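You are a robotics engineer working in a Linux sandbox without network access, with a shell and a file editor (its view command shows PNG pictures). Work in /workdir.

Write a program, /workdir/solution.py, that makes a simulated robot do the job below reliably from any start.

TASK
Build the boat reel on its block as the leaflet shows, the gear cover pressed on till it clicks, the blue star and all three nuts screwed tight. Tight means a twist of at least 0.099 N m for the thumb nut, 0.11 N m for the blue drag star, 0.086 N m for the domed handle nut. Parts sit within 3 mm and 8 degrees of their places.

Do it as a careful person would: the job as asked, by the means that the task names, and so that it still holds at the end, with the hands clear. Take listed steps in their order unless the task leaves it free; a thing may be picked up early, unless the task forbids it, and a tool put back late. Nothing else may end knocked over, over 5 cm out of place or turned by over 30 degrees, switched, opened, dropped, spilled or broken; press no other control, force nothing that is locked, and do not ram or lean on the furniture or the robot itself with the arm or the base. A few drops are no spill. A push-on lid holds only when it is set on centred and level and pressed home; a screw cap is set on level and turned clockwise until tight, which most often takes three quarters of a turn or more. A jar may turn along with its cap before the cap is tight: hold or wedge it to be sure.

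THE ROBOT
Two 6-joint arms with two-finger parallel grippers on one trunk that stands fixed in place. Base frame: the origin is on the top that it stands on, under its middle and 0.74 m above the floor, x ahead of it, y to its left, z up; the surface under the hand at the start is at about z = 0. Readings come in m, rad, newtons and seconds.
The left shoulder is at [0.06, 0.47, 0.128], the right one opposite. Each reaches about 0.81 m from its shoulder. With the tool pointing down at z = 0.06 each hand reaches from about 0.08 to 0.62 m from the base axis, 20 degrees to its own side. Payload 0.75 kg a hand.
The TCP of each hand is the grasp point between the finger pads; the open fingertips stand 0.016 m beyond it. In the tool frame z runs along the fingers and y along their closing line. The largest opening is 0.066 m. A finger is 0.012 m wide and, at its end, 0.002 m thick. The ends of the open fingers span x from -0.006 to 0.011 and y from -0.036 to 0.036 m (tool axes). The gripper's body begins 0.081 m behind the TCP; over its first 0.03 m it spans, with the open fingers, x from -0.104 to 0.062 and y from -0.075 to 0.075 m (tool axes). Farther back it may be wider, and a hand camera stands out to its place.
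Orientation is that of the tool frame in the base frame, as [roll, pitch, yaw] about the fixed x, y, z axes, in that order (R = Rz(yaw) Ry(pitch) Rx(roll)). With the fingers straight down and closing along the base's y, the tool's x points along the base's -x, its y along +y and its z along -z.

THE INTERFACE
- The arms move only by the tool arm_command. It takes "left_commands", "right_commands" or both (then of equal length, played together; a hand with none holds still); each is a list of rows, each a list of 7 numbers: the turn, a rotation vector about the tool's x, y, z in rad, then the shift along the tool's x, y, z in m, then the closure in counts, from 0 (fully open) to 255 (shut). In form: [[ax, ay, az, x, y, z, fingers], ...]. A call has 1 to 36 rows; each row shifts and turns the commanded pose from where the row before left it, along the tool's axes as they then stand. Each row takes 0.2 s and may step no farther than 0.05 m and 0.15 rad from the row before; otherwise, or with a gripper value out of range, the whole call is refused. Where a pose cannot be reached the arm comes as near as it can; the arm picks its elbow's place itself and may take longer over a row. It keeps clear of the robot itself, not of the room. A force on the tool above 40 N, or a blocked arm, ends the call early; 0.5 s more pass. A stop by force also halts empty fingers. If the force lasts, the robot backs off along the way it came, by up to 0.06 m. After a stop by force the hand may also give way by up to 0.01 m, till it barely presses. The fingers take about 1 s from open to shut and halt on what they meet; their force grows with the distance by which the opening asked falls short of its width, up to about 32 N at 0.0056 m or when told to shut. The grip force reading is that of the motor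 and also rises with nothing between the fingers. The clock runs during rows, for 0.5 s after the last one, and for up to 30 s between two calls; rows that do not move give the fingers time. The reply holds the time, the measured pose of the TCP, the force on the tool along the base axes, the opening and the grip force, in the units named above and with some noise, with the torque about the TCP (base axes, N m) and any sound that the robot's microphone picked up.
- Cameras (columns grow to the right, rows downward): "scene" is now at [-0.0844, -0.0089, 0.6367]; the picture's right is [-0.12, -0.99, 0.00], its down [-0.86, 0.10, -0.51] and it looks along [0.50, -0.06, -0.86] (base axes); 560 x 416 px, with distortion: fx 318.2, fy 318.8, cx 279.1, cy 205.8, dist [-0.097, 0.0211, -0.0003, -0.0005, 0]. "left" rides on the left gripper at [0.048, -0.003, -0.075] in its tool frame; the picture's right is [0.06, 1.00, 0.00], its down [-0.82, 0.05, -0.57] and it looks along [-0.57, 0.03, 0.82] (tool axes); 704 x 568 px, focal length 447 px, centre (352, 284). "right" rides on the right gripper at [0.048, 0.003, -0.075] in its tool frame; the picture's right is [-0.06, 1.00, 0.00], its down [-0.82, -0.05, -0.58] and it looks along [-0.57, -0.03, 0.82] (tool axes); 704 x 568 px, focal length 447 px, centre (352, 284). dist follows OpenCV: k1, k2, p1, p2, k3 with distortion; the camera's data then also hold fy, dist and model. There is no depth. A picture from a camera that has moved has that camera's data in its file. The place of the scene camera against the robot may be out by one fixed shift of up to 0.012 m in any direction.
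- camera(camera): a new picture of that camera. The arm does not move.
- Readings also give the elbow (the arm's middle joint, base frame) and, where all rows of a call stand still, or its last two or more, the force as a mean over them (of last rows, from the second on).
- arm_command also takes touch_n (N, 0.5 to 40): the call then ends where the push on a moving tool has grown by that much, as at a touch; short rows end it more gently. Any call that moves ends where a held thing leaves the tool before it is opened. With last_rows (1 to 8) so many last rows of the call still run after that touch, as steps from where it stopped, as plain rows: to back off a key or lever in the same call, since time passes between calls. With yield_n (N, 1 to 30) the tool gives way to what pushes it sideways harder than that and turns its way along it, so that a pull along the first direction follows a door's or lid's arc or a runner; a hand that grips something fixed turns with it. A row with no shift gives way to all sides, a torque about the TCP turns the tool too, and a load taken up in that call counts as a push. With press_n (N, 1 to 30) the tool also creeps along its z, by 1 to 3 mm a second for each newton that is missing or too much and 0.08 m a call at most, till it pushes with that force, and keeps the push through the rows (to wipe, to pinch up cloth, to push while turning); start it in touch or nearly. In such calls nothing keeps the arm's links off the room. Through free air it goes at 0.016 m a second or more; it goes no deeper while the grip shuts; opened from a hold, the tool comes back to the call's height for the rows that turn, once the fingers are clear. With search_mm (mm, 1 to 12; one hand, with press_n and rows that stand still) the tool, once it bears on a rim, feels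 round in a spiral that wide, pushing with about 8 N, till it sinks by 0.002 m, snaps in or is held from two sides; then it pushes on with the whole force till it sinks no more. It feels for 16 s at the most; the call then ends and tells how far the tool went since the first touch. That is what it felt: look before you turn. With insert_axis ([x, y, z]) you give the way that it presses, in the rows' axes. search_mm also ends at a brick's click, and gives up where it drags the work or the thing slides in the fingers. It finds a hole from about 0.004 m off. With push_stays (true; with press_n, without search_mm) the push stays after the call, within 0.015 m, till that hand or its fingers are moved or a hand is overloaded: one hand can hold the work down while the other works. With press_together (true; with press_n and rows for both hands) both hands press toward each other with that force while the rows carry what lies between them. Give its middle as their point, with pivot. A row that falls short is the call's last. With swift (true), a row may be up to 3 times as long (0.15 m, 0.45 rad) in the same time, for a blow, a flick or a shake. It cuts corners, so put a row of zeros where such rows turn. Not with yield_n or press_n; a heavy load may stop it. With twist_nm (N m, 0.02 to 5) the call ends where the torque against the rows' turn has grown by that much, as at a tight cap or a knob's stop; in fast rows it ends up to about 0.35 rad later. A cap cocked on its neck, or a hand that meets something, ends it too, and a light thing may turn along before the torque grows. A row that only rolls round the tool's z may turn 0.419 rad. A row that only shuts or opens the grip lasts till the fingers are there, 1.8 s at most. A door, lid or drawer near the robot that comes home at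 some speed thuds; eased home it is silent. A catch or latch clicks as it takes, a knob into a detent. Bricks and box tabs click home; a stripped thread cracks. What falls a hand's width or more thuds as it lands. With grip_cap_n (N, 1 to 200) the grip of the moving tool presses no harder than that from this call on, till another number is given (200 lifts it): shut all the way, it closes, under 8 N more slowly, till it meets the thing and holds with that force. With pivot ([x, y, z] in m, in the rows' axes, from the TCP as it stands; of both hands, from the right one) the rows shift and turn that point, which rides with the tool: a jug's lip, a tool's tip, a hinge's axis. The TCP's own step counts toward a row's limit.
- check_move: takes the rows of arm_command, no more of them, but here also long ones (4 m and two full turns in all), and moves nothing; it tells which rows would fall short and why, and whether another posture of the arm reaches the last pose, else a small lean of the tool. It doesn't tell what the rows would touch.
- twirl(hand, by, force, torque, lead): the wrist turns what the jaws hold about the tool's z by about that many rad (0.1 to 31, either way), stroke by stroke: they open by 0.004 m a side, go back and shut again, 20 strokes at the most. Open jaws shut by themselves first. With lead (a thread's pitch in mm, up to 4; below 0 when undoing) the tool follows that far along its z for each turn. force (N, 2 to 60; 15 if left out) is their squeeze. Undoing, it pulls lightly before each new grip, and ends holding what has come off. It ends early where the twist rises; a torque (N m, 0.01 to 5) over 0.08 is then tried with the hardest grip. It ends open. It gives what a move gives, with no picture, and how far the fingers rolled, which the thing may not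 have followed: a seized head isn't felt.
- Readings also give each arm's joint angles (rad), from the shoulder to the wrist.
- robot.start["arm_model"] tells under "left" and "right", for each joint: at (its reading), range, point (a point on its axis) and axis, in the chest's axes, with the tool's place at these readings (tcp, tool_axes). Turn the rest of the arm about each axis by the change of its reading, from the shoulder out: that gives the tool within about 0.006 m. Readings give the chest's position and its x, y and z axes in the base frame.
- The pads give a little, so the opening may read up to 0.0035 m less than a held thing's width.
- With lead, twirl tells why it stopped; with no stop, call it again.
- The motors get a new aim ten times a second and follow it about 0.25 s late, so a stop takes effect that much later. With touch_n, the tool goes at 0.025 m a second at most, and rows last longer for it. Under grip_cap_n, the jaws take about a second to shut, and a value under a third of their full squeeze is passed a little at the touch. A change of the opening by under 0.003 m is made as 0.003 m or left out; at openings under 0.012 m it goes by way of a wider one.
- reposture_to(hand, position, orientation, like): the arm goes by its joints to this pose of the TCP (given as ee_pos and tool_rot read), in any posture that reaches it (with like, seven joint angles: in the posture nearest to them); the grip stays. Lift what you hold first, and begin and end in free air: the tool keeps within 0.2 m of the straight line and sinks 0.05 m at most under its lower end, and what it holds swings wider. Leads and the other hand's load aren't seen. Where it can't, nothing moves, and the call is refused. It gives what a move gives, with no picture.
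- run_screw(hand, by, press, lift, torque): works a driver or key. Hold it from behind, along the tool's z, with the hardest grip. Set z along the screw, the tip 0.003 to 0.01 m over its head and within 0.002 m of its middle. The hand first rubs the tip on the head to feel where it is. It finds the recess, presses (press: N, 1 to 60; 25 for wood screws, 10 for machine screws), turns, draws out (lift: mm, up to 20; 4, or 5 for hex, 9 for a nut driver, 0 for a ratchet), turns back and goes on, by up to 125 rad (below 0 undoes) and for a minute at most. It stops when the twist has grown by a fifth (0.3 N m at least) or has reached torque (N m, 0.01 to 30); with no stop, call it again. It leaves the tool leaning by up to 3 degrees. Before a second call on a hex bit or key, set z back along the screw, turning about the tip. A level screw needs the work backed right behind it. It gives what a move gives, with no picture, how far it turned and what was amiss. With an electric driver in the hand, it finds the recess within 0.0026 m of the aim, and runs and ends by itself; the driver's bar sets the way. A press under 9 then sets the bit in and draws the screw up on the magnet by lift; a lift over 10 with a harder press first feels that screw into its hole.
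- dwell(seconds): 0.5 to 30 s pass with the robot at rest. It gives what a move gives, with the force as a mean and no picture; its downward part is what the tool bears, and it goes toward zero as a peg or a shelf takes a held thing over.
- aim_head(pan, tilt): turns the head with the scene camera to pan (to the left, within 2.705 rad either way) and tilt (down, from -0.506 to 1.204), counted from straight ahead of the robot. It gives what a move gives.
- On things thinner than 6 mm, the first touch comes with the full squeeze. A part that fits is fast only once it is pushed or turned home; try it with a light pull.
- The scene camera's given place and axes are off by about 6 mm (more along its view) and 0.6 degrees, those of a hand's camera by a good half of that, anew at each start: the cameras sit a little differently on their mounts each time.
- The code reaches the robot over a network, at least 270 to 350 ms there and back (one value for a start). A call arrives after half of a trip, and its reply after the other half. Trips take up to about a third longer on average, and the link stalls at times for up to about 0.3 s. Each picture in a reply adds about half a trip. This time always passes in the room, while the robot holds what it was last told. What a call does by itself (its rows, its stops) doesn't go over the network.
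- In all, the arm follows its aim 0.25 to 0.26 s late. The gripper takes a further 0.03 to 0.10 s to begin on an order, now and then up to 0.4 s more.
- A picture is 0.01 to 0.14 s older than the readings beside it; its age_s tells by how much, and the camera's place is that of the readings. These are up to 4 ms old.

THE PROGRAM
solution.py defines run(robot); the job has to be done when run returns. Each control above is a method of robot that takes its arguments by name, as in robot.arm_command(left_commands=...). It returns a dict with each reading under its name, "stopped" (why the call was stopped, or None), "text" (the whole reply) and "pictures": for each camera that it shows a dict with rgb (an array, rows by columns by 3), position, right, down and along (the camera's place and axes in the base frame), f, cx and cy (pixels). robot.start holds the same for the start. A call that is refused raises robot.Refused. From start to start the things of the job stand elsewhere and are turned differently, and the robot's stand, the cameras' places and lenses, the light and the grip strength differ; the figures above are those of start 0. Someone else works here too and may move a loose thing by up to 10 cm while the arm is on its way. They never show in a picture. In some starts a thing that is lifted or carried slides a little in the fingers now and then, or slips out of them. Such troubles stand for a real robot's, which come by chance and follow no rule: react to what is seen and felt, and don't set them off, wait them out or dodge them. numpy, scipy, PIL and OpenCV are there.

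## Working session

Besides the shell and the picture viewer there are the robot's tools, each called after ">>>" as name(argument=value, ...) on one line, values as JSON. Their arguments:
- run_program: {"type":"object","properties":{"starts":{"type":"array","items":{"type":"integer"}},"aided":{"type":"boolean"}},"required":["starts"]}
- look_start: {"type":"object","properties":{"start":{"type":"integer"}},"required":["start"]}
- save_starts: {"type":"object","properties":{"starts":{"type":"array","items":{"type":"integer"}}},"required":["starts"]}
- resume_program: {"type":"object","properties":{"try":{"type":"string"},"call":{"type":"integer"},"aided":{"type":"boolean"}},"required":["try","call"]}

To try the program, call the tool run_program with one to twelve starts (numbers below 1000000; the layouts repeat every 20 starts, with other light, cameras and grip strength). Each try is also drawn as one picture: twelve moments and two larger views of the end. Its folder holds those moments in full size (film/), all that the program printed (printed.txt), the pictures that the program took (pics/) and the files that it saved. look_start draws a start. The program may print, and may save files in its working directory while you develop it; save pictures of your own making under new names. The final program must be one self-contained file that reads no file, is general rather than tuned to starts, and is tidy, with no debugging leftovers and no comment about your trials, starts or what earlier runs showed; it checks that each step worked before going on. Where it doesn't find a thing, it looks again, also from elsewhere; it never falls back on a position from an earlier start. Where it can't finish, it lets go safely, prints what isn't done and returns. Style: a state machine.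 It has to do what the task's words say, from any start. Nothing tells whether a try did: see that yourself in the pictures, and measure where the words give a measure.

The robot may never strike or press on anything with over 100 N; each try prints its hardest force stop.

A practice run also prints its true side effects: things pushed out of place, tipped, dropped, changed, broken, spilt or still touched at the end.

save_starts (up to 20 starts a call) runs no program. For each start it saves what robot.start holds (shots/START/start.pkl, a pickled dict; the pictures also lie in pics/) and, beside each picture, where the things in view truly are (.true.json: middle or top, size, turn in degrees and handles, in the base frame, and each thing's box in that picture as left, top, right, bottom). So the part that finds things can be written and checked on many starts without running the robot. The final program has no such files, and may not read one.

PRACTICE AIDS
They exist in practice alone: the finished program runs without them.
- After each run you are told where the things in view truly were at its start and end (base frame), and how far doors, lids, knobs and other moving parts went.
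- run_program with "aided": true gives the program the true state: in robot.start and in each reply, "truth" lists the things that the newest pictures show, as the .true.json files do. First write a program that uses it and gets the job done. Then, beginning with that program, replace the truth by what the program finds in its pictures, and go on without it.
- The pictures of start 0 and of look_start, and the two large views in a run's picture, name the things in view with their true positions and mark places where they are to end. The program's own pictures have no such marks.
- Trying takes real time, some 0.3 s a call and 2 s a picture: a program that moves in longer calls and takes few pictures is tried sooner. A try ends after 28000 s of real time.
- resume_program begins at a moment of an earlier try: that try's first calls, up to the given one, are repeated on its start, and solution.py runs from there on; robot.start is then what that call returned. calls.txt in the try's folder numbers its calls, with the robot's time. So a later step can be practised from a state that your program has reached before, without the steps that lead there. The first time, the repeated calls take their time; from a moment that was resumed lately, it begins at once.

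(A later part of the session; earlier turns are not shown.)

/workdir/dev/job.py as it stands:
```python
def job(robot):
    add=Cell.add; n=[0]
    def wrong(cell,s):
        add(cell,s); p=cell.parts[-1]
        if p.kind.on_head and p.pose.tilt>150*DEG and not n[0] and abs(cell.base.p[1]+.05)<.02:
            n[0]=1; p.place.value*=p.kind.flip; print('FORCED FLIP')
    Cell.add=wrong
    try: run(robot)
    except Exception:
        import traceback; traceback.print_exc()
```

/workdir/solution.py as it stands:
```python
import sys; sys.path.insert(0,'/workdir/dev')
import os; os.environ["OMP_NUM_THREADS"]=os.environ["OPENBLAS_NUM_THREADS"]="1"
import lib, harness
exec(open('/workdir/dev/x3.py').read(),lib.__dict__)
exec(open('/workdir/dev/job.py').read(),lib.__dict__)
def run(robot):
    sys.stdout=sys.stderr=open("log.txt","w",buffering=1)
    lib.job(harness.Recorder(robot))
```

```bash
cd /workdir; for d in runs/045_*; do echo == $d; grep -E "^[A-Z_]+: |FORCED|Trace|Error|built|Not done|missing \['|FIND_FRAME" $d/log.txt | cut -c1-200; grep -E "^PICK thumb" $d/log.txt | cut -c1-140; done; cat /tmp/nuts.py; python /tmp/nuts.py runs/045_start48 runs/045_start123 runs/045_start128 runs/045_start104
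```

```text
== runs/045_start104
    FIND_FRAME 0.44/54 [0. 0. 0. 0. 0. 0.]
    FIND_FRAME 0.40/79 [-0.5 -2.7  0.   0.   0.   0.3]
    FIND_FRAME 0.41/59 [0. 0. 0. 0. 0. 0.]
    FIND_FRAME 0.47/54 [0. 0. 0. 0. 0. 0.]
    FIND_FRAME 0.33/70 [0. 0. 0. 0. 0. 0.]
    FIND_FRAME 0.23/50 [0. 0. 0. 0. 0. 0.]
    FIND_FRAME 0.32/104 [0. 0. 0. 0. 0. 0.]
PICK: the pinion is not where it was
    FIND_FRAME 0.47/78 [0. 0. 0. 0. 0. 0.]
The reel is built.
PICK thumb nut left t=549 call 195 cpu 81 real 752 cost 0.0 from [-30. 321.  -0.] tilt 0
PICK thumb nut left t=818 call 312 cpu 92 real 1318 cost 29.1 from [182.  40.  15.] tilt 179
PICK thumb nut left t=856 call 332 cpu 98 real 1380 cost 16.0 from [29. 97. 22.] tilt 90
PICK thumb nut left t=896 call 351 cpu 103 real 1450 cost 11.6 from [15. 96. 22.] tilt 90
PICK thumb nut left t=945 call 372 cpu 114 real 1520 cost 3.5 from [-32. 103.  15.] tilt 1
== runs/045_start123
    FIND_FRAME 0.44/54 [0. 0. 0. 0. 0. 0.]
    FIND_FRAME 0.26/55 [0. 0. 0. 0. 0. 0.]
    FIND_FRAME 0.45/60 [0. 0. 0. 0. 0. 0.]
    FIND_FRAME 0.30/67 [0. 0. 0. 0. 0. 0.]
    FIND_FRAME 0.33/79 [0. 0. 0. 0. 0. 0.]
    FIND_FRAME 0.46/84 [0. 0. 0. 0. 0. 0.]
    FIND_FRAME 0.50/53 [0. 0. 0. 0. 0. 0.]
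    FIND_FRAME 0.47/81 [0. 0. 0. 0. 0. 0.]
The reel is built.
PICK thumb nut right t=487 call 177 cpu 72 real 660 cost 6.2 from [-168. -121.   -0.] tilt 0
PICK thumb nut left t=536 call 198 cpu 78 real 738 cost 0.0 from [30. 16. 14.] tilt 1
PICK thumb nut left t=809 call 314 cpu 87 real 1243 cost 26.1 from [-120.  303.   15.] tilt 179
PICK thumb nut left t=854 call 335 cpu 90 real 1312 cost 16.0 from [30. 97. 21.] tilt 89
PICK thumb nut left t=893 call 355 cpu 94 real 1375 cost 13.2 from [16. 95. 22.] tilt 91
PICK thumb nut left t=937 call 374 cpu 104 real 1456 cost 3.5 from [22. 96. 14.] tilt 0
PICK thumb nut left t=978 call 394 cpu 108 real 1510 cost 3.5 from [31. 16. 14.] tilt 0
== runs/045_start128
FORCED FLIP
    FIND_FRAME 0.46/104 [0. 0. 0. 0. 0. 0.]
    FIND_FRAME 0.33/65 [0. 0. 0. 0. 0. 0.]
PICK: the thumb nut is not where it was
    FIND_FRAME 0.49/58 [-1.9 -1.3 -0.   0.   0.  -1.1]
    FIND_FRAME 0.49/103 [0. 0. 0. 0. 0. 0.]
    FIND_FRAME 0.48/72 [0. 0. 0. 0. 0. 0.]
PICK: the thumb nut is not where it was
    FIND_FRAME 0.29/64 [0. 0. 0. 0. 0. 0.]
    FIND_FRAME 0.35/84 [0. 0. 0. 0. 0. 0.]
    FIND_FRAME 0.48/66 [0. 0. 0. 0. 0. 0.]
    FIND_FRAME 0.33/63 [0. 0. 0. 0. 0. 0.]
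FIT: the domed nut does not go on to its pin
The reel is built.
PICK thumb nut left t=424 call 154 cpu 57 real 566 cost 0.0 from [126.  52.  14.] tilt 0
PICK thumb nut left t=725 call 286 cpu 72 real 1168 cost 5.9 from [-179.  219.   -1.] tilt 2
PICK thumb nut left t=780 call 303 cpu 81 real 1242 cost 32.6 from [-181.  223.   15.] tilt 180
PICK thumb nut right t=823 call 324 cpu 88 real 1307 cost 23.9 from [38. 33. 29.] tilt 180
PICK thumb nut left t=868 call 337 cpu 95 real 1368 cost 23.2 from [ 38. -42.  29.] tilt 180
PICK thumb nut right t=926 call 360 cpu 105 real 1463 cost 13.1 from [ 94. -51.  22.] tilt 91
PICK thumb nut right t=974 call 383 cpu 109 real 1523 cost 10.0 from [  22. -102.   21.] tilt 90
PICK thumb nut left t=1034 call 409 cpu 120 real 1603 cost 0.4 from [38. 32. 14.] tilt 0
== runs/045_start130
    FIND_FRAME 0.37/50 [0. 0. 0. 0. 0. 0.]
The reel is built.
PICK thumb nut left t=412 call 138 cpu 77 real 573 cost 0.0 from [131. 104.  14.] tilt 0
PICK thumb nut left t=680 call 250 cpu 86 real 1117 cost 10.3 from [  9. 290.   7.] tilt 91
PICK thumb nut left t=728 call 270 cpu 91 real 1188 cost 0.1 from [23. 96. 14.] tilt 0
== runs/045_start131
    FIND_FRAME 0.43/51 [0. 0. 0. 0. 0. 0.]
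PICK: the move with the spool was cut short
SET_DOWN: the spool is not where it was
  missing ['pinion']
CHOOSE: the pinion is not to be found
PICK: the move with the gear cover was cut short
PICK: the arm was stopped on its way
The reel is built.
PICK thumb nut left t=1229 call 370 cpu 151 real 1500 cost 0.0 from [-69. 264.  14.] tilt 0
PICK thumb nut left t=1512 call 487 cpu 162 real 1901 cost 1.9 from [ -4. 264.  14.] tilt 0
== runs/045_start48
FORCED FLIP
PICK: the thumb nut lies the other way round
    FIND_FRAME 0.32/89 [0. 0. 0. 0. 0. 0.]
    FIND_FRAME 0.25/55 [0. 0. 0. 0. 0. 0.]
PICK: the thumb nut is not where it was
    FIND_FRAME 0.40/57 [0. 0. 0. 0. 0. 0.]
    FIND_FRAME 0.41/63 [0. 0. 0. 0. 0. 0.]
    FIND_FRAME 0.28/62 [0. 0. 0. 0. 0. 0.]
SCREW: the stroke with the drag star was cut short
FIT: the crank does not go on to its pin
The reel is built.
PICK thumb nut left t=410 call 150 cpu 52 real 585 cost 0.0 from [128.  54.  14.] tilt 0
PICK thumb nut left t=691 call 267 cpu 61 real 1182 cost 5.1 from [-179.  220.   -1.] tilt 1
PICK thumb nut left t=713 call 279 cpu 63 real 1212 cost 31.2 from [-180.  222.   16.] tilt 178
PICK thumb nut left t=752 call 298 cpu 67 real 1270 cost 24.7 from [37. 32. 29.] tilt 179
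PICK thumb nut right t=798 call 319 cpu 76 real 1342 cost 13.6 from [ 98. -50.  22.] tilt 89
PICK thumb nut right t=843 call 341 cpu 79 real 1411 cost 8.9 from [  22. -103.   22.] tilt 90
PICK thumb nut right t=870 call 352 cpu 82 real 1446 cost 12.0 from [  23. -103.   21.] tilt 93
PICK thumb nut left t=933 call 377 cpu 95 real 1540 cost 0.4 from [39. 32. 14.] tilt 1
import glob,cv2,numpy as np,sys
# picture after the main gear is down shows both nuts: take the pictures of the cover being carried (late in the try)
tiles=[]
for d in sys.argv[1:]:
    num=lambda p:int(p.split('/')[-1].split('_')[0])
    ps=sorted(glob.glob(f'runs/{d}/pics/*.png'),key=num); N=[num(p) for p in ps]; gaps=np.diff(N)
    # screwing = runs of gaps >=7
    runs=[];k=0
    while k<len(gaps):
        j=k
        while j<len(gaps) and gaps[j]>=6: j+=1
        if j-k>=4 and N[k]>150: runs.append((k,j))
        k=j+1
    for a,b in runs[:2]:
        for i in (a+1,b):
            im=cv2.imread(ps[i])[130:330,252:452]; im=cv2.resize(im,(240,240),interpolation=cv2.INTER_CUBIC); cv2.putText(im,d.split('start')[1]+' '+str(N[i]),(5,22),0,0.7,(0,255,255),2); tiles.append(im)
while len(tiles)%8: tiles.append(tiles[0]*0)
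cv2.imwrite('pics/m1.png',np.vstack([np.hstack(tiles[i:i+8]) for i in range(0,len(tiles),8)]))Traceback (most recent call last):
  File "/tmp/nuts.py", line 18, in <module>
    cv2.imwrite('pics/m1.png',np.vstack([np.hstack(tiles[i:i+8]) for i in range(0,len(tiles),8)]))
                              ~~~~~~~~~^^^^^^^^^^^^^^^^^^^^^^^^^^^^^^^^^^^^^^^^^^^^^^^^^^^^^^^^^^
    return _nx.concatenate(arrs, 0, dtype=dtype, casting=casting)
           ~~~~~~~~~~~~~~~^^^^^^^^^^^^^^^^^^^^^^^^^^^^^^^^^^^^^^^
ValueError: need at least one array to concatenate
```

```bash
cd /workdir; grep -v "^    look" runs/045_start131/log.txt | cut -c1-190 | awk '/^PICK thumb/{exit} {print}' | head -60; grep -n -B12 -A12 "pinion is not to be" runs/045_start131/log.txt | grep -v "    look" | cut -c1-190; grep -c FIND_FRAME runs/037_*/log.txt | tr '\n' ' '; python /tmp/nuts.py 045_start48 045_start123 045_start128 045_start104
```

```text
SET_UP spool t=0 call 0 cpu 1 real 0
SEARCH spool t=109 call 43 cpu 9 real 127
    FIND_FRAME 0.43/51 [0. 0. 0. 0. 0. 0.]
  note t=126 look 11: expect side plate@[  0. 179.  53.] t0 w0.88 e39.8 | 
  note t=126 look 11: expect main gear@[ 90. 170.  19.] t0 w0.85 e7.0 | 
  note t=126 look 11: expect black disc@[85. 85. 23.] t0 w0.79 e12.9 | 
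  note t=126 look 11: expect steel disc@[85.  0. 23.] t0 w0.96 e14.5 | 
  note t=142 look 12: expect drag star@[-100. -197.   25.] t0 w0.86 e26.2 | 
  note t=148 look 13: expect crank@[  80. -150.   33.] t1 w0.72 e17.2 | 
  note t=152 look 14: follow domed nut@[ -47. -111.   20.] t0 w0.81 e9.3 | sleeve@[ -48. -111.   22.] t1 w0.48 e1.0 | 
  note t=161 look 15: follow pinion@[ 31. -48.  21.] t0 w0.87 e6.8 | thumb nut@[ 31. -48.  21.] t178 w0.48 e1.0 | 
  note t=171 look 16: follow sleeve@[-187. -141.    8.] t0 w0.84 e8.9 | sleeve@[-184. -140.    6.] t90 w0.48 e0.7 | 
  note t=188 look 17: follow thumb nut@[ -4. 264.  21.] t0 w0.79 e12.1 | thumb nut@[ -4. 263.  22.] t180 w0.44 e-0.6 | 
  note t=204 look 19: follow thumb nut@[-69. 264.  21.] t0 w0.78 e9.6 | thumb nut@[-70. 264.  22.] t179 w0.51 e1.9 | 
  note t=212 look 20: follow spool@[-107.  336.   20.] t1 w0.88 e24.2 | gear cover@[-107.  342.   11.] t0 w0.31 e-11.8 | 
  note t=233 look 23: follow gear cover@[190. 217.  50.] t12 w0.11 e-37.6 | 
  note t=258 look 26: follow gear cover@[ -73. -342.   11.] t1 w0.86 e43.6 | 
  missing []
CHOOSE spool t=258 call 80 cpu 44 real 323
PICK spool left t=258 call 80 cpu 45 real 323 cost 4.6 from [-106.  336.    0.] tilt 1
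  pick : t=276 gap 66.1 Mz -0.09 Fz 6 part [-106.9  336.3    0.1] tilt 0.5 yaw -14.9 tip [-106.2  334.7   52. ] lean 9 roll -0.68 out of reach left hand out of reach, approached as far as th
PICK: the move with the spool was cut short
RECOVER spool left t=277 call 86 cpu 45 real 339 | out of reach
SEARCH spool t=280 call 87 cpu 45 real 341
  note t=288 look 29: expect spool@[-106.  336.   21.] t3 w0.81 e20.4 | 
  missing []
CHOOSE spool t=288 call 93 cpu 46 real 352
PICK spool left t=288 call 93 cpu 47 real 352 cost 5.3 from [-105.  336.    1.] tilt 3
  close : t=309 gap 47.8 Mz -0.05 Fz 2 part [-107.2  336.2    0.6] tilt 0.3 yaw 163.9 tip [-113.7  338.9   25.4] lean 31 roll 2.77 
  pick : t=313 gap 47.8 Mz 0.13 Fz -9 part [-105.6  336.9   25.6] tilt 0.5 yaw 163.9 tip [-112.5  338.7   50. ] lean 30 roll 2.74 
CARRY spool left t=313 call 105 cpu 48 real 384
  carry 4.0: t=324 gap 47.3 Mz 0.08 Fz 10 part [ 2.6 -1.3 11.7] tilt 1.0 yaw -0.2 tip [ 9.6 -1.5 36.6] lean 32 roll -0.13 
SET_DOWN spool left t=324 call 109 cpu 49 real 404
  ease_down : t=324 gap 47.3 Mz 0.08 Fz 10 part [ 2.6 -1.3 11.7] tilt 1.0 yaw -0.2 tip [ 9.6 -1.5 36.6] lean 32 roll -0.13 
  set_down : t=329 gap 63.2 Mz -0.07 Fz -8 part [-0.5  0.4  0. ] tilt 0.0 yaw 0.1 tip [ 4.4  0.2 39.9] lean 29 roll -0.12 
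SET_DOWN: the spool is not where it was
RECOVER spool left t=329 call 112 cpu 50 real 414 | None
SEARCH spool t=333 call 113 cpu 50 real 417
  note t=363 look 40: follow spool@[ 95. -53.  43.] t21 w0.40 e-4.1 | spool@[104. -58.  38.] t89 w0.27 e-12.6 | 
  note t=380 look 42: follow spool@[103. -60.  38.] t90 w0.25 e-13.8 | spool@[116. -68.  38.] t90 w0.20 e-14.1 | 
  note t=394 look 44: follow spool@[104. -55.  41.] t11 w0.28 e-15.5 | spool@[119. -79.  38.] t90 w0.15 e-20.5 | 
  note t=412 look 46: follow spool@[ 148. -122.   38.] t90 w0.13 e-15.5 | spool@[ 124. -131.   38.] t90 w0.08 e-18.6 | 
  note t=428 look 48: follow spool@[100. -60.  34.] t1 w0.38 e-5.8 | spool@[113. -48.  47.] t127 w0.18 e-16.0 | 
  note t=445 look 50: follow spool@[103. -52.  34.] t1 w0.35 e-7.9 | spool@[ 98. -58.  38.] t90 w0.25 e-10.8 | 
  note t=460 look 52: follow spool@[ 99. -57.  41.] t19 w0.90 e38.8 | 
  missing []
CHOOSE spool t=460 call 146 cpu 89 real 583
SEARCH spool t=460 call 146 cpu 89 real 583
  note t=474 look 54: expect pinion@[ 31. -47.  20.] t1 w0.12 e-6.1 | 
  note t=544 look 62: follow [197. -35.  17.]
  note t=651 look 72: follow [ 195. -167.   14.]
  note t=757 look 83: follow [188. 256.  14.]
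  note t=931 look 100: follow pinion@[ 10. 262.  20.] t90 w0.39 e-0.6 | pinion@[ 11. 263.  20.] t90 w0.36 e-1.0 | 
  missing ['pinion']
CHOOSE spool t=1095 call 303 cpu 143 real 1299
PICK spool right t=1095 call 303 cpu 143 real 1299 cost 0.1 from [105. -54.  22.] tilt 19
  close : t=1113 gap 47.0 Mz -0.03 Fz 3 part [105.2 -54.2  22. ] tilt 19.1 yaw 27.2 tip [ 99.6 -57.8  42.2] lean 9 roll 0.53 
  pick : t=1117 gap 47.0 Mz 0.04 Fz -8 part [104.1 -56.2  42.7] tilt 18.5 yaw 27.3 tip [ 99.  -59.   62.9] lean 9 roll 0.53 
CARRY spool right t=1117 call 314 cpu 145 real 1331
  carry 64.8: t=1127 gap 47.0 Mz 0.04 Fz 2 part [ 0.1  0.1 69. ] tilt 0.2 yaw 0.0 tip [ 1.1 -0.  89.9] lean 10 roll 2.81 
350-  lower 48.5: t=1874 gap 34.2 Mz -0.05 Fz 1 part [-1.1 -0.3 49.6] tilt 0.2 yaw -0.2 tip [ 1.2 -0.2 52.6] lean 9 roll -2.63 
354-  centre 47.5: t=1887 gap 34.2 Mz 0.05 Fz -0 part [ 0.   0.  47.6] tilt 0.5 yaw -0.3 tip [ 2.4  0.1 50.5] lean 9 roll -2.64 
355-  ease_down 40.5: t=1890 gap 34.2 Mz -0.02 Fz 1 part [-0.1  0.2 41.4] tilt 1.2 yaw -0.3 tip [ 2.2  0.3 44.4] lean 8 roll -2.64 
356-  lower : t=1899 gap 34.2 Mz -0.05 Fz 5 part [0.4 0.2 5.4] tilt 0.3 yaw -0.3 tip [2.8 0.3 8.3] lean 10 roll -2.62 
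357-  ease_down : t=1901 gap 34.2 Mz 0.00 Fz -2 part [ 0.3 -0.4  2.4] tilt 0.2 yaw -0.3 tip [ 2.7 -0.3  5.3] lean 9 roll -2.62 
358-CHECK main gear left t=1901 call 644 cpu 174 real 2335
360-  leave_seated : t=1906 gap 50.2 Mz 0.03 Fz -7 part [-0.2 -0.3  1. ] tilt 0.2 yaw -0.4 tip [ 2.8 -0.9 35.1] lean 9 roll -2.63 
361-CHOOSE pinion t=1906 call 647 cpu 175 real 2341
362:CHOOSE: the pinion is not to be found
363-RECOVER pinion t=1906 call 647 cpu 175 real 2341
364-SEARCH pinion t=1906 call 647 cpu 175 real 2341
367-  note t=1921 look 192: expect pinion@[ 31. -47.  22.] t2 w0.23 e-4.0 | 
372-  note t=1953 look 196: follow pinion@[122. -41.  20.] t0 w0.88 e5.1 | pinion@[126. -41.  20.] t90 w0.50 e0.5 | 
373-  missing []
374-CHOOSE pinion t=1953 call 663 cpu 180 real 2378
runs/037_start61/log.txt:7 runs/037_start63/log.txt:6 runs/037_start64/log.txt:6 runs/037_start65/log.txt:1 runs/037_start67/log.txt:1 runs/037_start68/log.txt:2 runs/037_start70/log.txt:6 runs/037_start71/log.txt:1 runs/037_start72/log.txt:3 runs/037_start75/log.txt:3 runs/037_start77/log.txt:0 runs/037_start79/log.txt:5 
```

View /workdir/pics/m1.png

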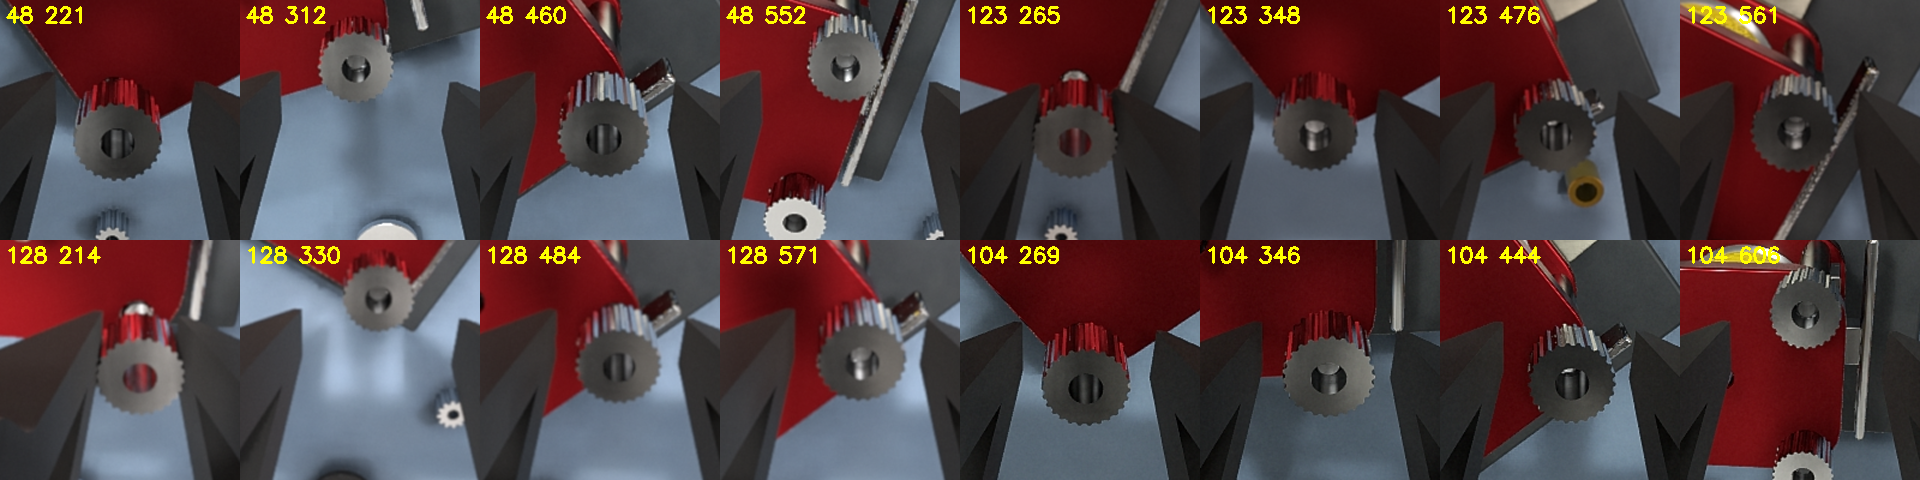

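```bash
cd /workdir; python tools/build.py; awk 'length>140' solution.py; python -m pyflakes solution.py 2>&1 | head; sed -n 140,330p src/50_arm.py; cat src/10_geometry.py
```

```text
python3.13: No module named pyflakes
        return (self.base.value * forward(self.mirror, q + self._errors(q))[0]).nudged(self.wobble.value)

    def twists(self):
        self._update()
        base, rows = self.base.value, np.zeros((6, len(self.belief.cov)))
        joints = twists_about(base.p, base.R) @ self._joint_twists
        rows[:, self.base.slot] = twists_about(base.p, np.eye(3))
        rows[:, self.offsets.slot] = joints
        rows[:, self.backlash.slot] = joints * self.play
        rows[:, self.sag.slot] = joints[:, 1:3] * self._levers(self.q)
        rows[:, self.wobble.slot] = twists_about(self._pose.p, np.eye(3))
        return rows

    def joints_for(self, p, R):
        """The joint readings at which the tool truly has these poses."""
        back, wobble = self.base.value.inv(), self.wobble.value
        q = inverse(self.mirror, back(p - wobble[:3]), back.R @ rot(-wobble[3:]) @ R)
        q = q - self._errors(q - self.offsets.value)
        q[..., 5] = wrap(q[..., 5])
        return q

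    def room(self, p, R):
        """How far the joints stay from their limits at these poses (rad; below 0: out of reach)."""
        q = self.joints_for(p, R)
        straight = q[..., 2] + self.offsets.value[2] - 0.3
        radius = np.linalg.norm(UPPER_ARM) * np.sin(q[..., 1] + 0.196) + FOREARM * np.sin(q[..., 1] + q[..., 2])
        limits = np.minimum(q - JOINTS_LOW, JOINTS_HIGH - q).min(axis=-1)
        return np.minimum(np.minimum(limits, straight), 3 * (radius - 0.18))

    def _moved_to(self, q, via=()):
        """Take in new joint readings, reached by way of the given ones."""
        way = np.diff([self.q, *via, q], axis=0)
        for step in way:
            self.play = np.clip(self.play + step / 0.002, -1, 1)
        keep = math.exp(-np.sum(np.abs(way) * [1, 1, 1, 0.5, 0.5, 0.15]) / 0.6)
        rows = np.zeros((6, len(self.belief.cov)))
        rows[:, self.wobble.slot] = keep * np.eye(6)
        self.belief.redefine(self.wobble, rows)
        self.belief.loosen(self.wobble, self.WOBBLE * math.sqrt(1 - keep ** 2))
        self.q, self.wobble.value = q, keep * self.wobble.value

    def take_in(self, reply, via=()):
        read = self._read_pose(reply)
        self._moved_to(inverse(self.mirror, read.p, read.R), via)
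        self.gap, self.reply = reply[self.side + "_finger_gap"], reply
        self.clicked |= bool(re.search("heard:.*(snap|click)", reply["text"]))

    def picture(self):
        return self.mask_fingers(View(self.robot.camera(camera=self.side)["pictures"][self.side]))

    def mask_fingers(self, view):
        covered, y = np.zeros((view.height, view.width), np.uint8), self.gap * 500
        finger = np.array([[7.5, y, 16], [7.5, y + 1.6, 16], [16.5, y + 21.7, -29], [16.5, y + 120, -29],
                           [-25, y + 120, -50], [-26.1, y + 6.6, -50], [-2.5, y, 16]]) * MM
        for side in (1, -1):
            corners = view.project(finger * [1, side, 1], self.camera.place.value)[0]
            cv2.fillPoly(covered, [np.round(corners).astype(np.int32)], 1)
        view.free, view.pose = cv2.dilate(covered, np.ones((9, 9), np.uint8)) == 0, self.camera.pose
        return view

    def _rows(self, aims):
        """Rows that lead through the aims. The robot keeps four decimals, and so does the aim that is noted."""
        rows = []
        for aim in aims:
            whole = aim.minus(self.aim)
            for left in range(math.ceil(max(np.linalg.norm(whole[3:]) / 0.149, np.linalg.norm(whole[:3]) / 0.048, 1e-6)), 0, -1):
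                step = self.aim.inv() * aim
                turn, shift = np.round(rotvec(step.R) / left, 4), np.round(step.p / left, 4)
                rows.append([*turn.tolist(), *shift.tolist(), self.closure])
                self.aim = self.aim * Pose(shift, rot(turn))
        return rows

    @property
    def still(self):
        return [0, 0, 0, 0, 0, 0, self.closure]

    def send(self, rows, via=(), **options):
        """Play the rows. After a stop, or where the robot has steered by itself, the aim is not the one sent."""
        for first in range(0, len(rows), 36):
            reply = self.robot.arm_command(**{self.side + "_commands": rows[first:first + 36]}, **options)
            self.stopped = reply["stopped"] or ("out of reach" if "out of reach" in reply["text"] else None)
            if self.stopped:
                break
        self.take_in(reply, via)
        if self.stopped or "press_n" in options:
            self.renew_aim()

    def drive(self, path, free=True, rest=1, **options):
        """Lead the joints through the path. Each aim runs ahead by the joint's friction.

        In free air, what is left over at the end goes into the estimates of friction and sag.
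        """
        at, lead, aims = self.q.copy(), np.zeros(6), []
        for q in path:
            moves = np.abs(q - at) > [0.0006, 0.0005, 0.0006, 0.0008, 0.0008, 0.003]
            lead, at = np.where(moves, np.sign(q - at), lead), np.where(moves, q, at)
            aims.append(forward(self.mirror, at + self.bias + lead * self.friction)[0])
        self.send(self._rows(aims) + [self.still] * rest, path[:-1], **options)
        if free and not self.stopped:
            left = np.clip(at - self.q, -0.02, 0.02)
            self.bias = np.clip(self.bias + (0.6 if len(path) > 8 else 0.35) * left, -0.035, 0.035)
            self.friction = np.clip(self.friction + 0.15 * left * lead, 0.0005, 0.025)

    def renew_aim(self):
        """Aim at where the tool is, so that it stops pushing and its aim is known again."""
        aim = forward(self.mirror, np.clip(self.q + self.bias, JOINTS_LOW, JOINTS_HIGH))[0]
        position, angles = np.round(aim.p, 4), np.round(Rotation.from_matrix(aim.R).as_euler("xyz"), 3)
        self.aim = Pose(position, Rotation.from_euler("xyz", angles).as_matrix())
        with contextlib.suppress(self.robot.Refused):
            self.take_in(self.robot.reposture_to(hand=self.side, position=position.tolist(), orientation=angles.tolist(),
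                                                 like=self.reply[self.side + "_joint angles"]))

    def learn_friction(self):
        """Rock all joints slowly to and fro, and see how far each trails its aim."""
        middle, trails = inverse(self.mirror, self.aim.p, self.aim.R) - [0.03, 0.02, 0, 0, 0, 0], []
        for side in (1, -1, 1, -1):
            swing = side * np.array([0.015, 0.025, 0.02, 0.03, 0.02, 0.025])
            self.send(self._rows([forward(self.mirror, middle + share * swing)[0] for share in np.linspace(0, 1, 8)]))
            trails.append(middle + swing - self.q)
        self.bias = np.mean(trails, axis=0)
        self.friction = np.maximum(np.mean(trails[::2], axis=0) - self.bias, 0.001)

    def line(self, start, goal, pace, ease):
        """Joint readings along a straight line, from the readings start to the tool pose goal."""
        first = self.pose_at(start)
        end = self.joints_for(goal.p, goal.R)
        swing = rotvec(turn_between(first.R[:, 2], goal.R[:, 2]))
        count = math.ceil(max(np.linalg.norm(goal.p - first.p) / pace, np.linalg.norm(swing) / (3 * pace),
                              abs(end[5] - start[5]) / 0.14, 1e-6))
        shares = np.arange(1, count + 1) / count
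        if ease:
            shares = np.r_[shares[:-1], 1 - np.array([0.5, 0.22, 0.08, 0.02, 0]) / count]
        path = self.joints_for(first.p + shares[:, None] * (goal.p - first.p),
                               np.array([rot(swing * share) @ first.R for share in shares]))
        path[:, 5] = start[5] + shares * (end[5] - start[5])
        return list(path)

    def go(self, *goals, pace=0.03, **options):
        """Move the tool in straight lines through the poses."""
        path = [self.q]
        for goal in goals:
            path += self.line(path[-1], goal, pace, goal is goals[-1])
        self.drive(path[1:], **options)

    def edge(self, shift, turn=0.0, point=(0, 0, 0), **options):
        """Shift a point of the tool a little and roll the tool, by the shoulder and the wrist alone."""
        joints = twists_about(self.base.value.p, self.base.value.R) @ self._joint_twists
        speeds = np.linalg.inv(twists_about(self.pose(point), np.eye(3))) @ joints
        used, step = [1, 3, 4, 5], np.zeros(6)
        step[used] = np.linalg.solve(np.vstack([speeds[:3], speeds[5]])[:, used], np.r_[shift, turn])
        step[5] *= abs(step[5]) > 0.008
        count = max(3, math.ceil(np.linalg.norm(shift) / (2 * MM)))
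        self.drive([self.q + step * (k + 1) / count for k in range(count)], **options)

    def settle(self, goal, point=(0, 0, 0), within=0.4 * MM, tries=6):
        """Correct what friction has left over, till a point of the tool is where it would be at goal."""
        for _ in range(tries):
            shift, turn = goal(point) - self.pose(point), goal.minus(self.pose)[3:]
            if np.linalg.norm(shift) > 5 * MM or np.linalg.norm(turn[:2]) > 1.8 * DEG:
                self.go(goal)
            elif np.linalg.norm(shift[:2]) > within or abs(shift[2]) > 2 * within or abs(turn[2]) > 0.8 * DEG:
                self.edge(shift, turn[2], point)
            else:
                break

    @property
    def roll(self):
        """The last joint's angle, counted about the tool's z."""
        return self.mirror * self.q[5]

    def roll_to(self, roll):
        """Roll the tool quickly about its own z."""
        count = math.ceil(abs(roll - self.roll) / 0.4 - 0.05)
        if count > 0:
            step = round((roll - self.roll) / (count + 0.05), 4)
            self.aim *= Pose(R=rot_z(step * count))
            self.send([[0, 0, step, 0, 0, 0, self.closure]] * count + [self.still])

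    def grip(self, gap, rest=2):
        """Open or close the fingers to a gap."""
        self.closure = int(round(255 * np.clip(1 - gap / OPEN, 0, 1)))
        self.send([self.still] * (1 + rest))
# ---------------------------------------------------------------- geometry

def rot(vector):
    """Rotation matrix of a rotation vector."""
    return cv2.Rodrigues(np.asarray(vector, float))[0]


def rotvec(matrix):
    return Rotation.from_matrix(matrix).as_rotvec()


def rot_x(angle):
    c, s = math.cos(angle), math.sin(angle)
    return np.array([[1, 0, 0], [0, c, -s], [0, s, c]])


def rot_y(angle):
    c, s = math.cos(angle), math.sin(angle)
    return np.array([[c, 0, s], [0, 1, 0], [-s, 0, c]])


def rot_z(angle):
    c, s = math.cos(angle), math.sin(angle)
    return np.array([[c, -s, 0], [s, c, 0], [0, 0, 1]])


def unit(vector):
    return vector / (np.linalg.norm(vector, axis=-1, keepdims=True) + 1e-12)


def wrap(angle, period=2 * math.pi):
    return (angle + period / 2) % period - period / 2


def turn_between(a, b):
    """The smallest rotation that takes direction a to direction b."""
    axis = np.cross(a, b)
    return rot(unit(axis) * math.atan2(np.linalg.norm(axis), np.dot(a, b)))


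class Pose:
    """A rigid placement: position p and rotation matrix R."""

    def __init__(self, p=(0, 0, 0), R=None):
        self.p = np.array(p, float)
        self.R = np.eye(3) if R is None else np.array(R, float)

    def __mul__(self, other):
        return Pose(self.p + self.R @ other.p, self.R @ other.R)

    def __call__(self, points):
        return np.asarray(points, float) @ self.R.T + self.p

    def inv(self):
        return Pose(-self.R.T @ self.p, self.R.T)

    def nudged(self, step):
        """Shifted by step[:3] and turned about its own origin by step[3:], in the outer axes."""
        return Pose(self.p + step[:3], rot(step[3:]) @ self.R)

    def shifted(self, shift):
        return Pose(self.p + shift, self.R)

    def minus(self, other):
        """The step with which other.nudged(step) is this pose."""
        return np.r_[self.p - other.p, rotvec(self.R @ other.R.T)]

    @property
    def yaw(self):
        return math.atan2(self.R[1, 0] - self.R[0, 1], self.R[0, 0] + self.R[1, 1])

    @property
    def tilt(self):
        return math.acos(np.clip(self.R[2, 2], -1, 1))


def twists_about(point, axes):
    """The twists (shift at the origin, turn) of shifts along the axes and turns about them at point."""
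    return np.block([[axes, np.cross(point, axes.T).T], [np.zeros((3, 3)), axes]])
```

```bash
cd /workdir; cp solution.py ck/solution_046.py; cp -r src ck/src_046; python -c "import solution"; wc -l solution.py
```

```text
2462 solution.py
```

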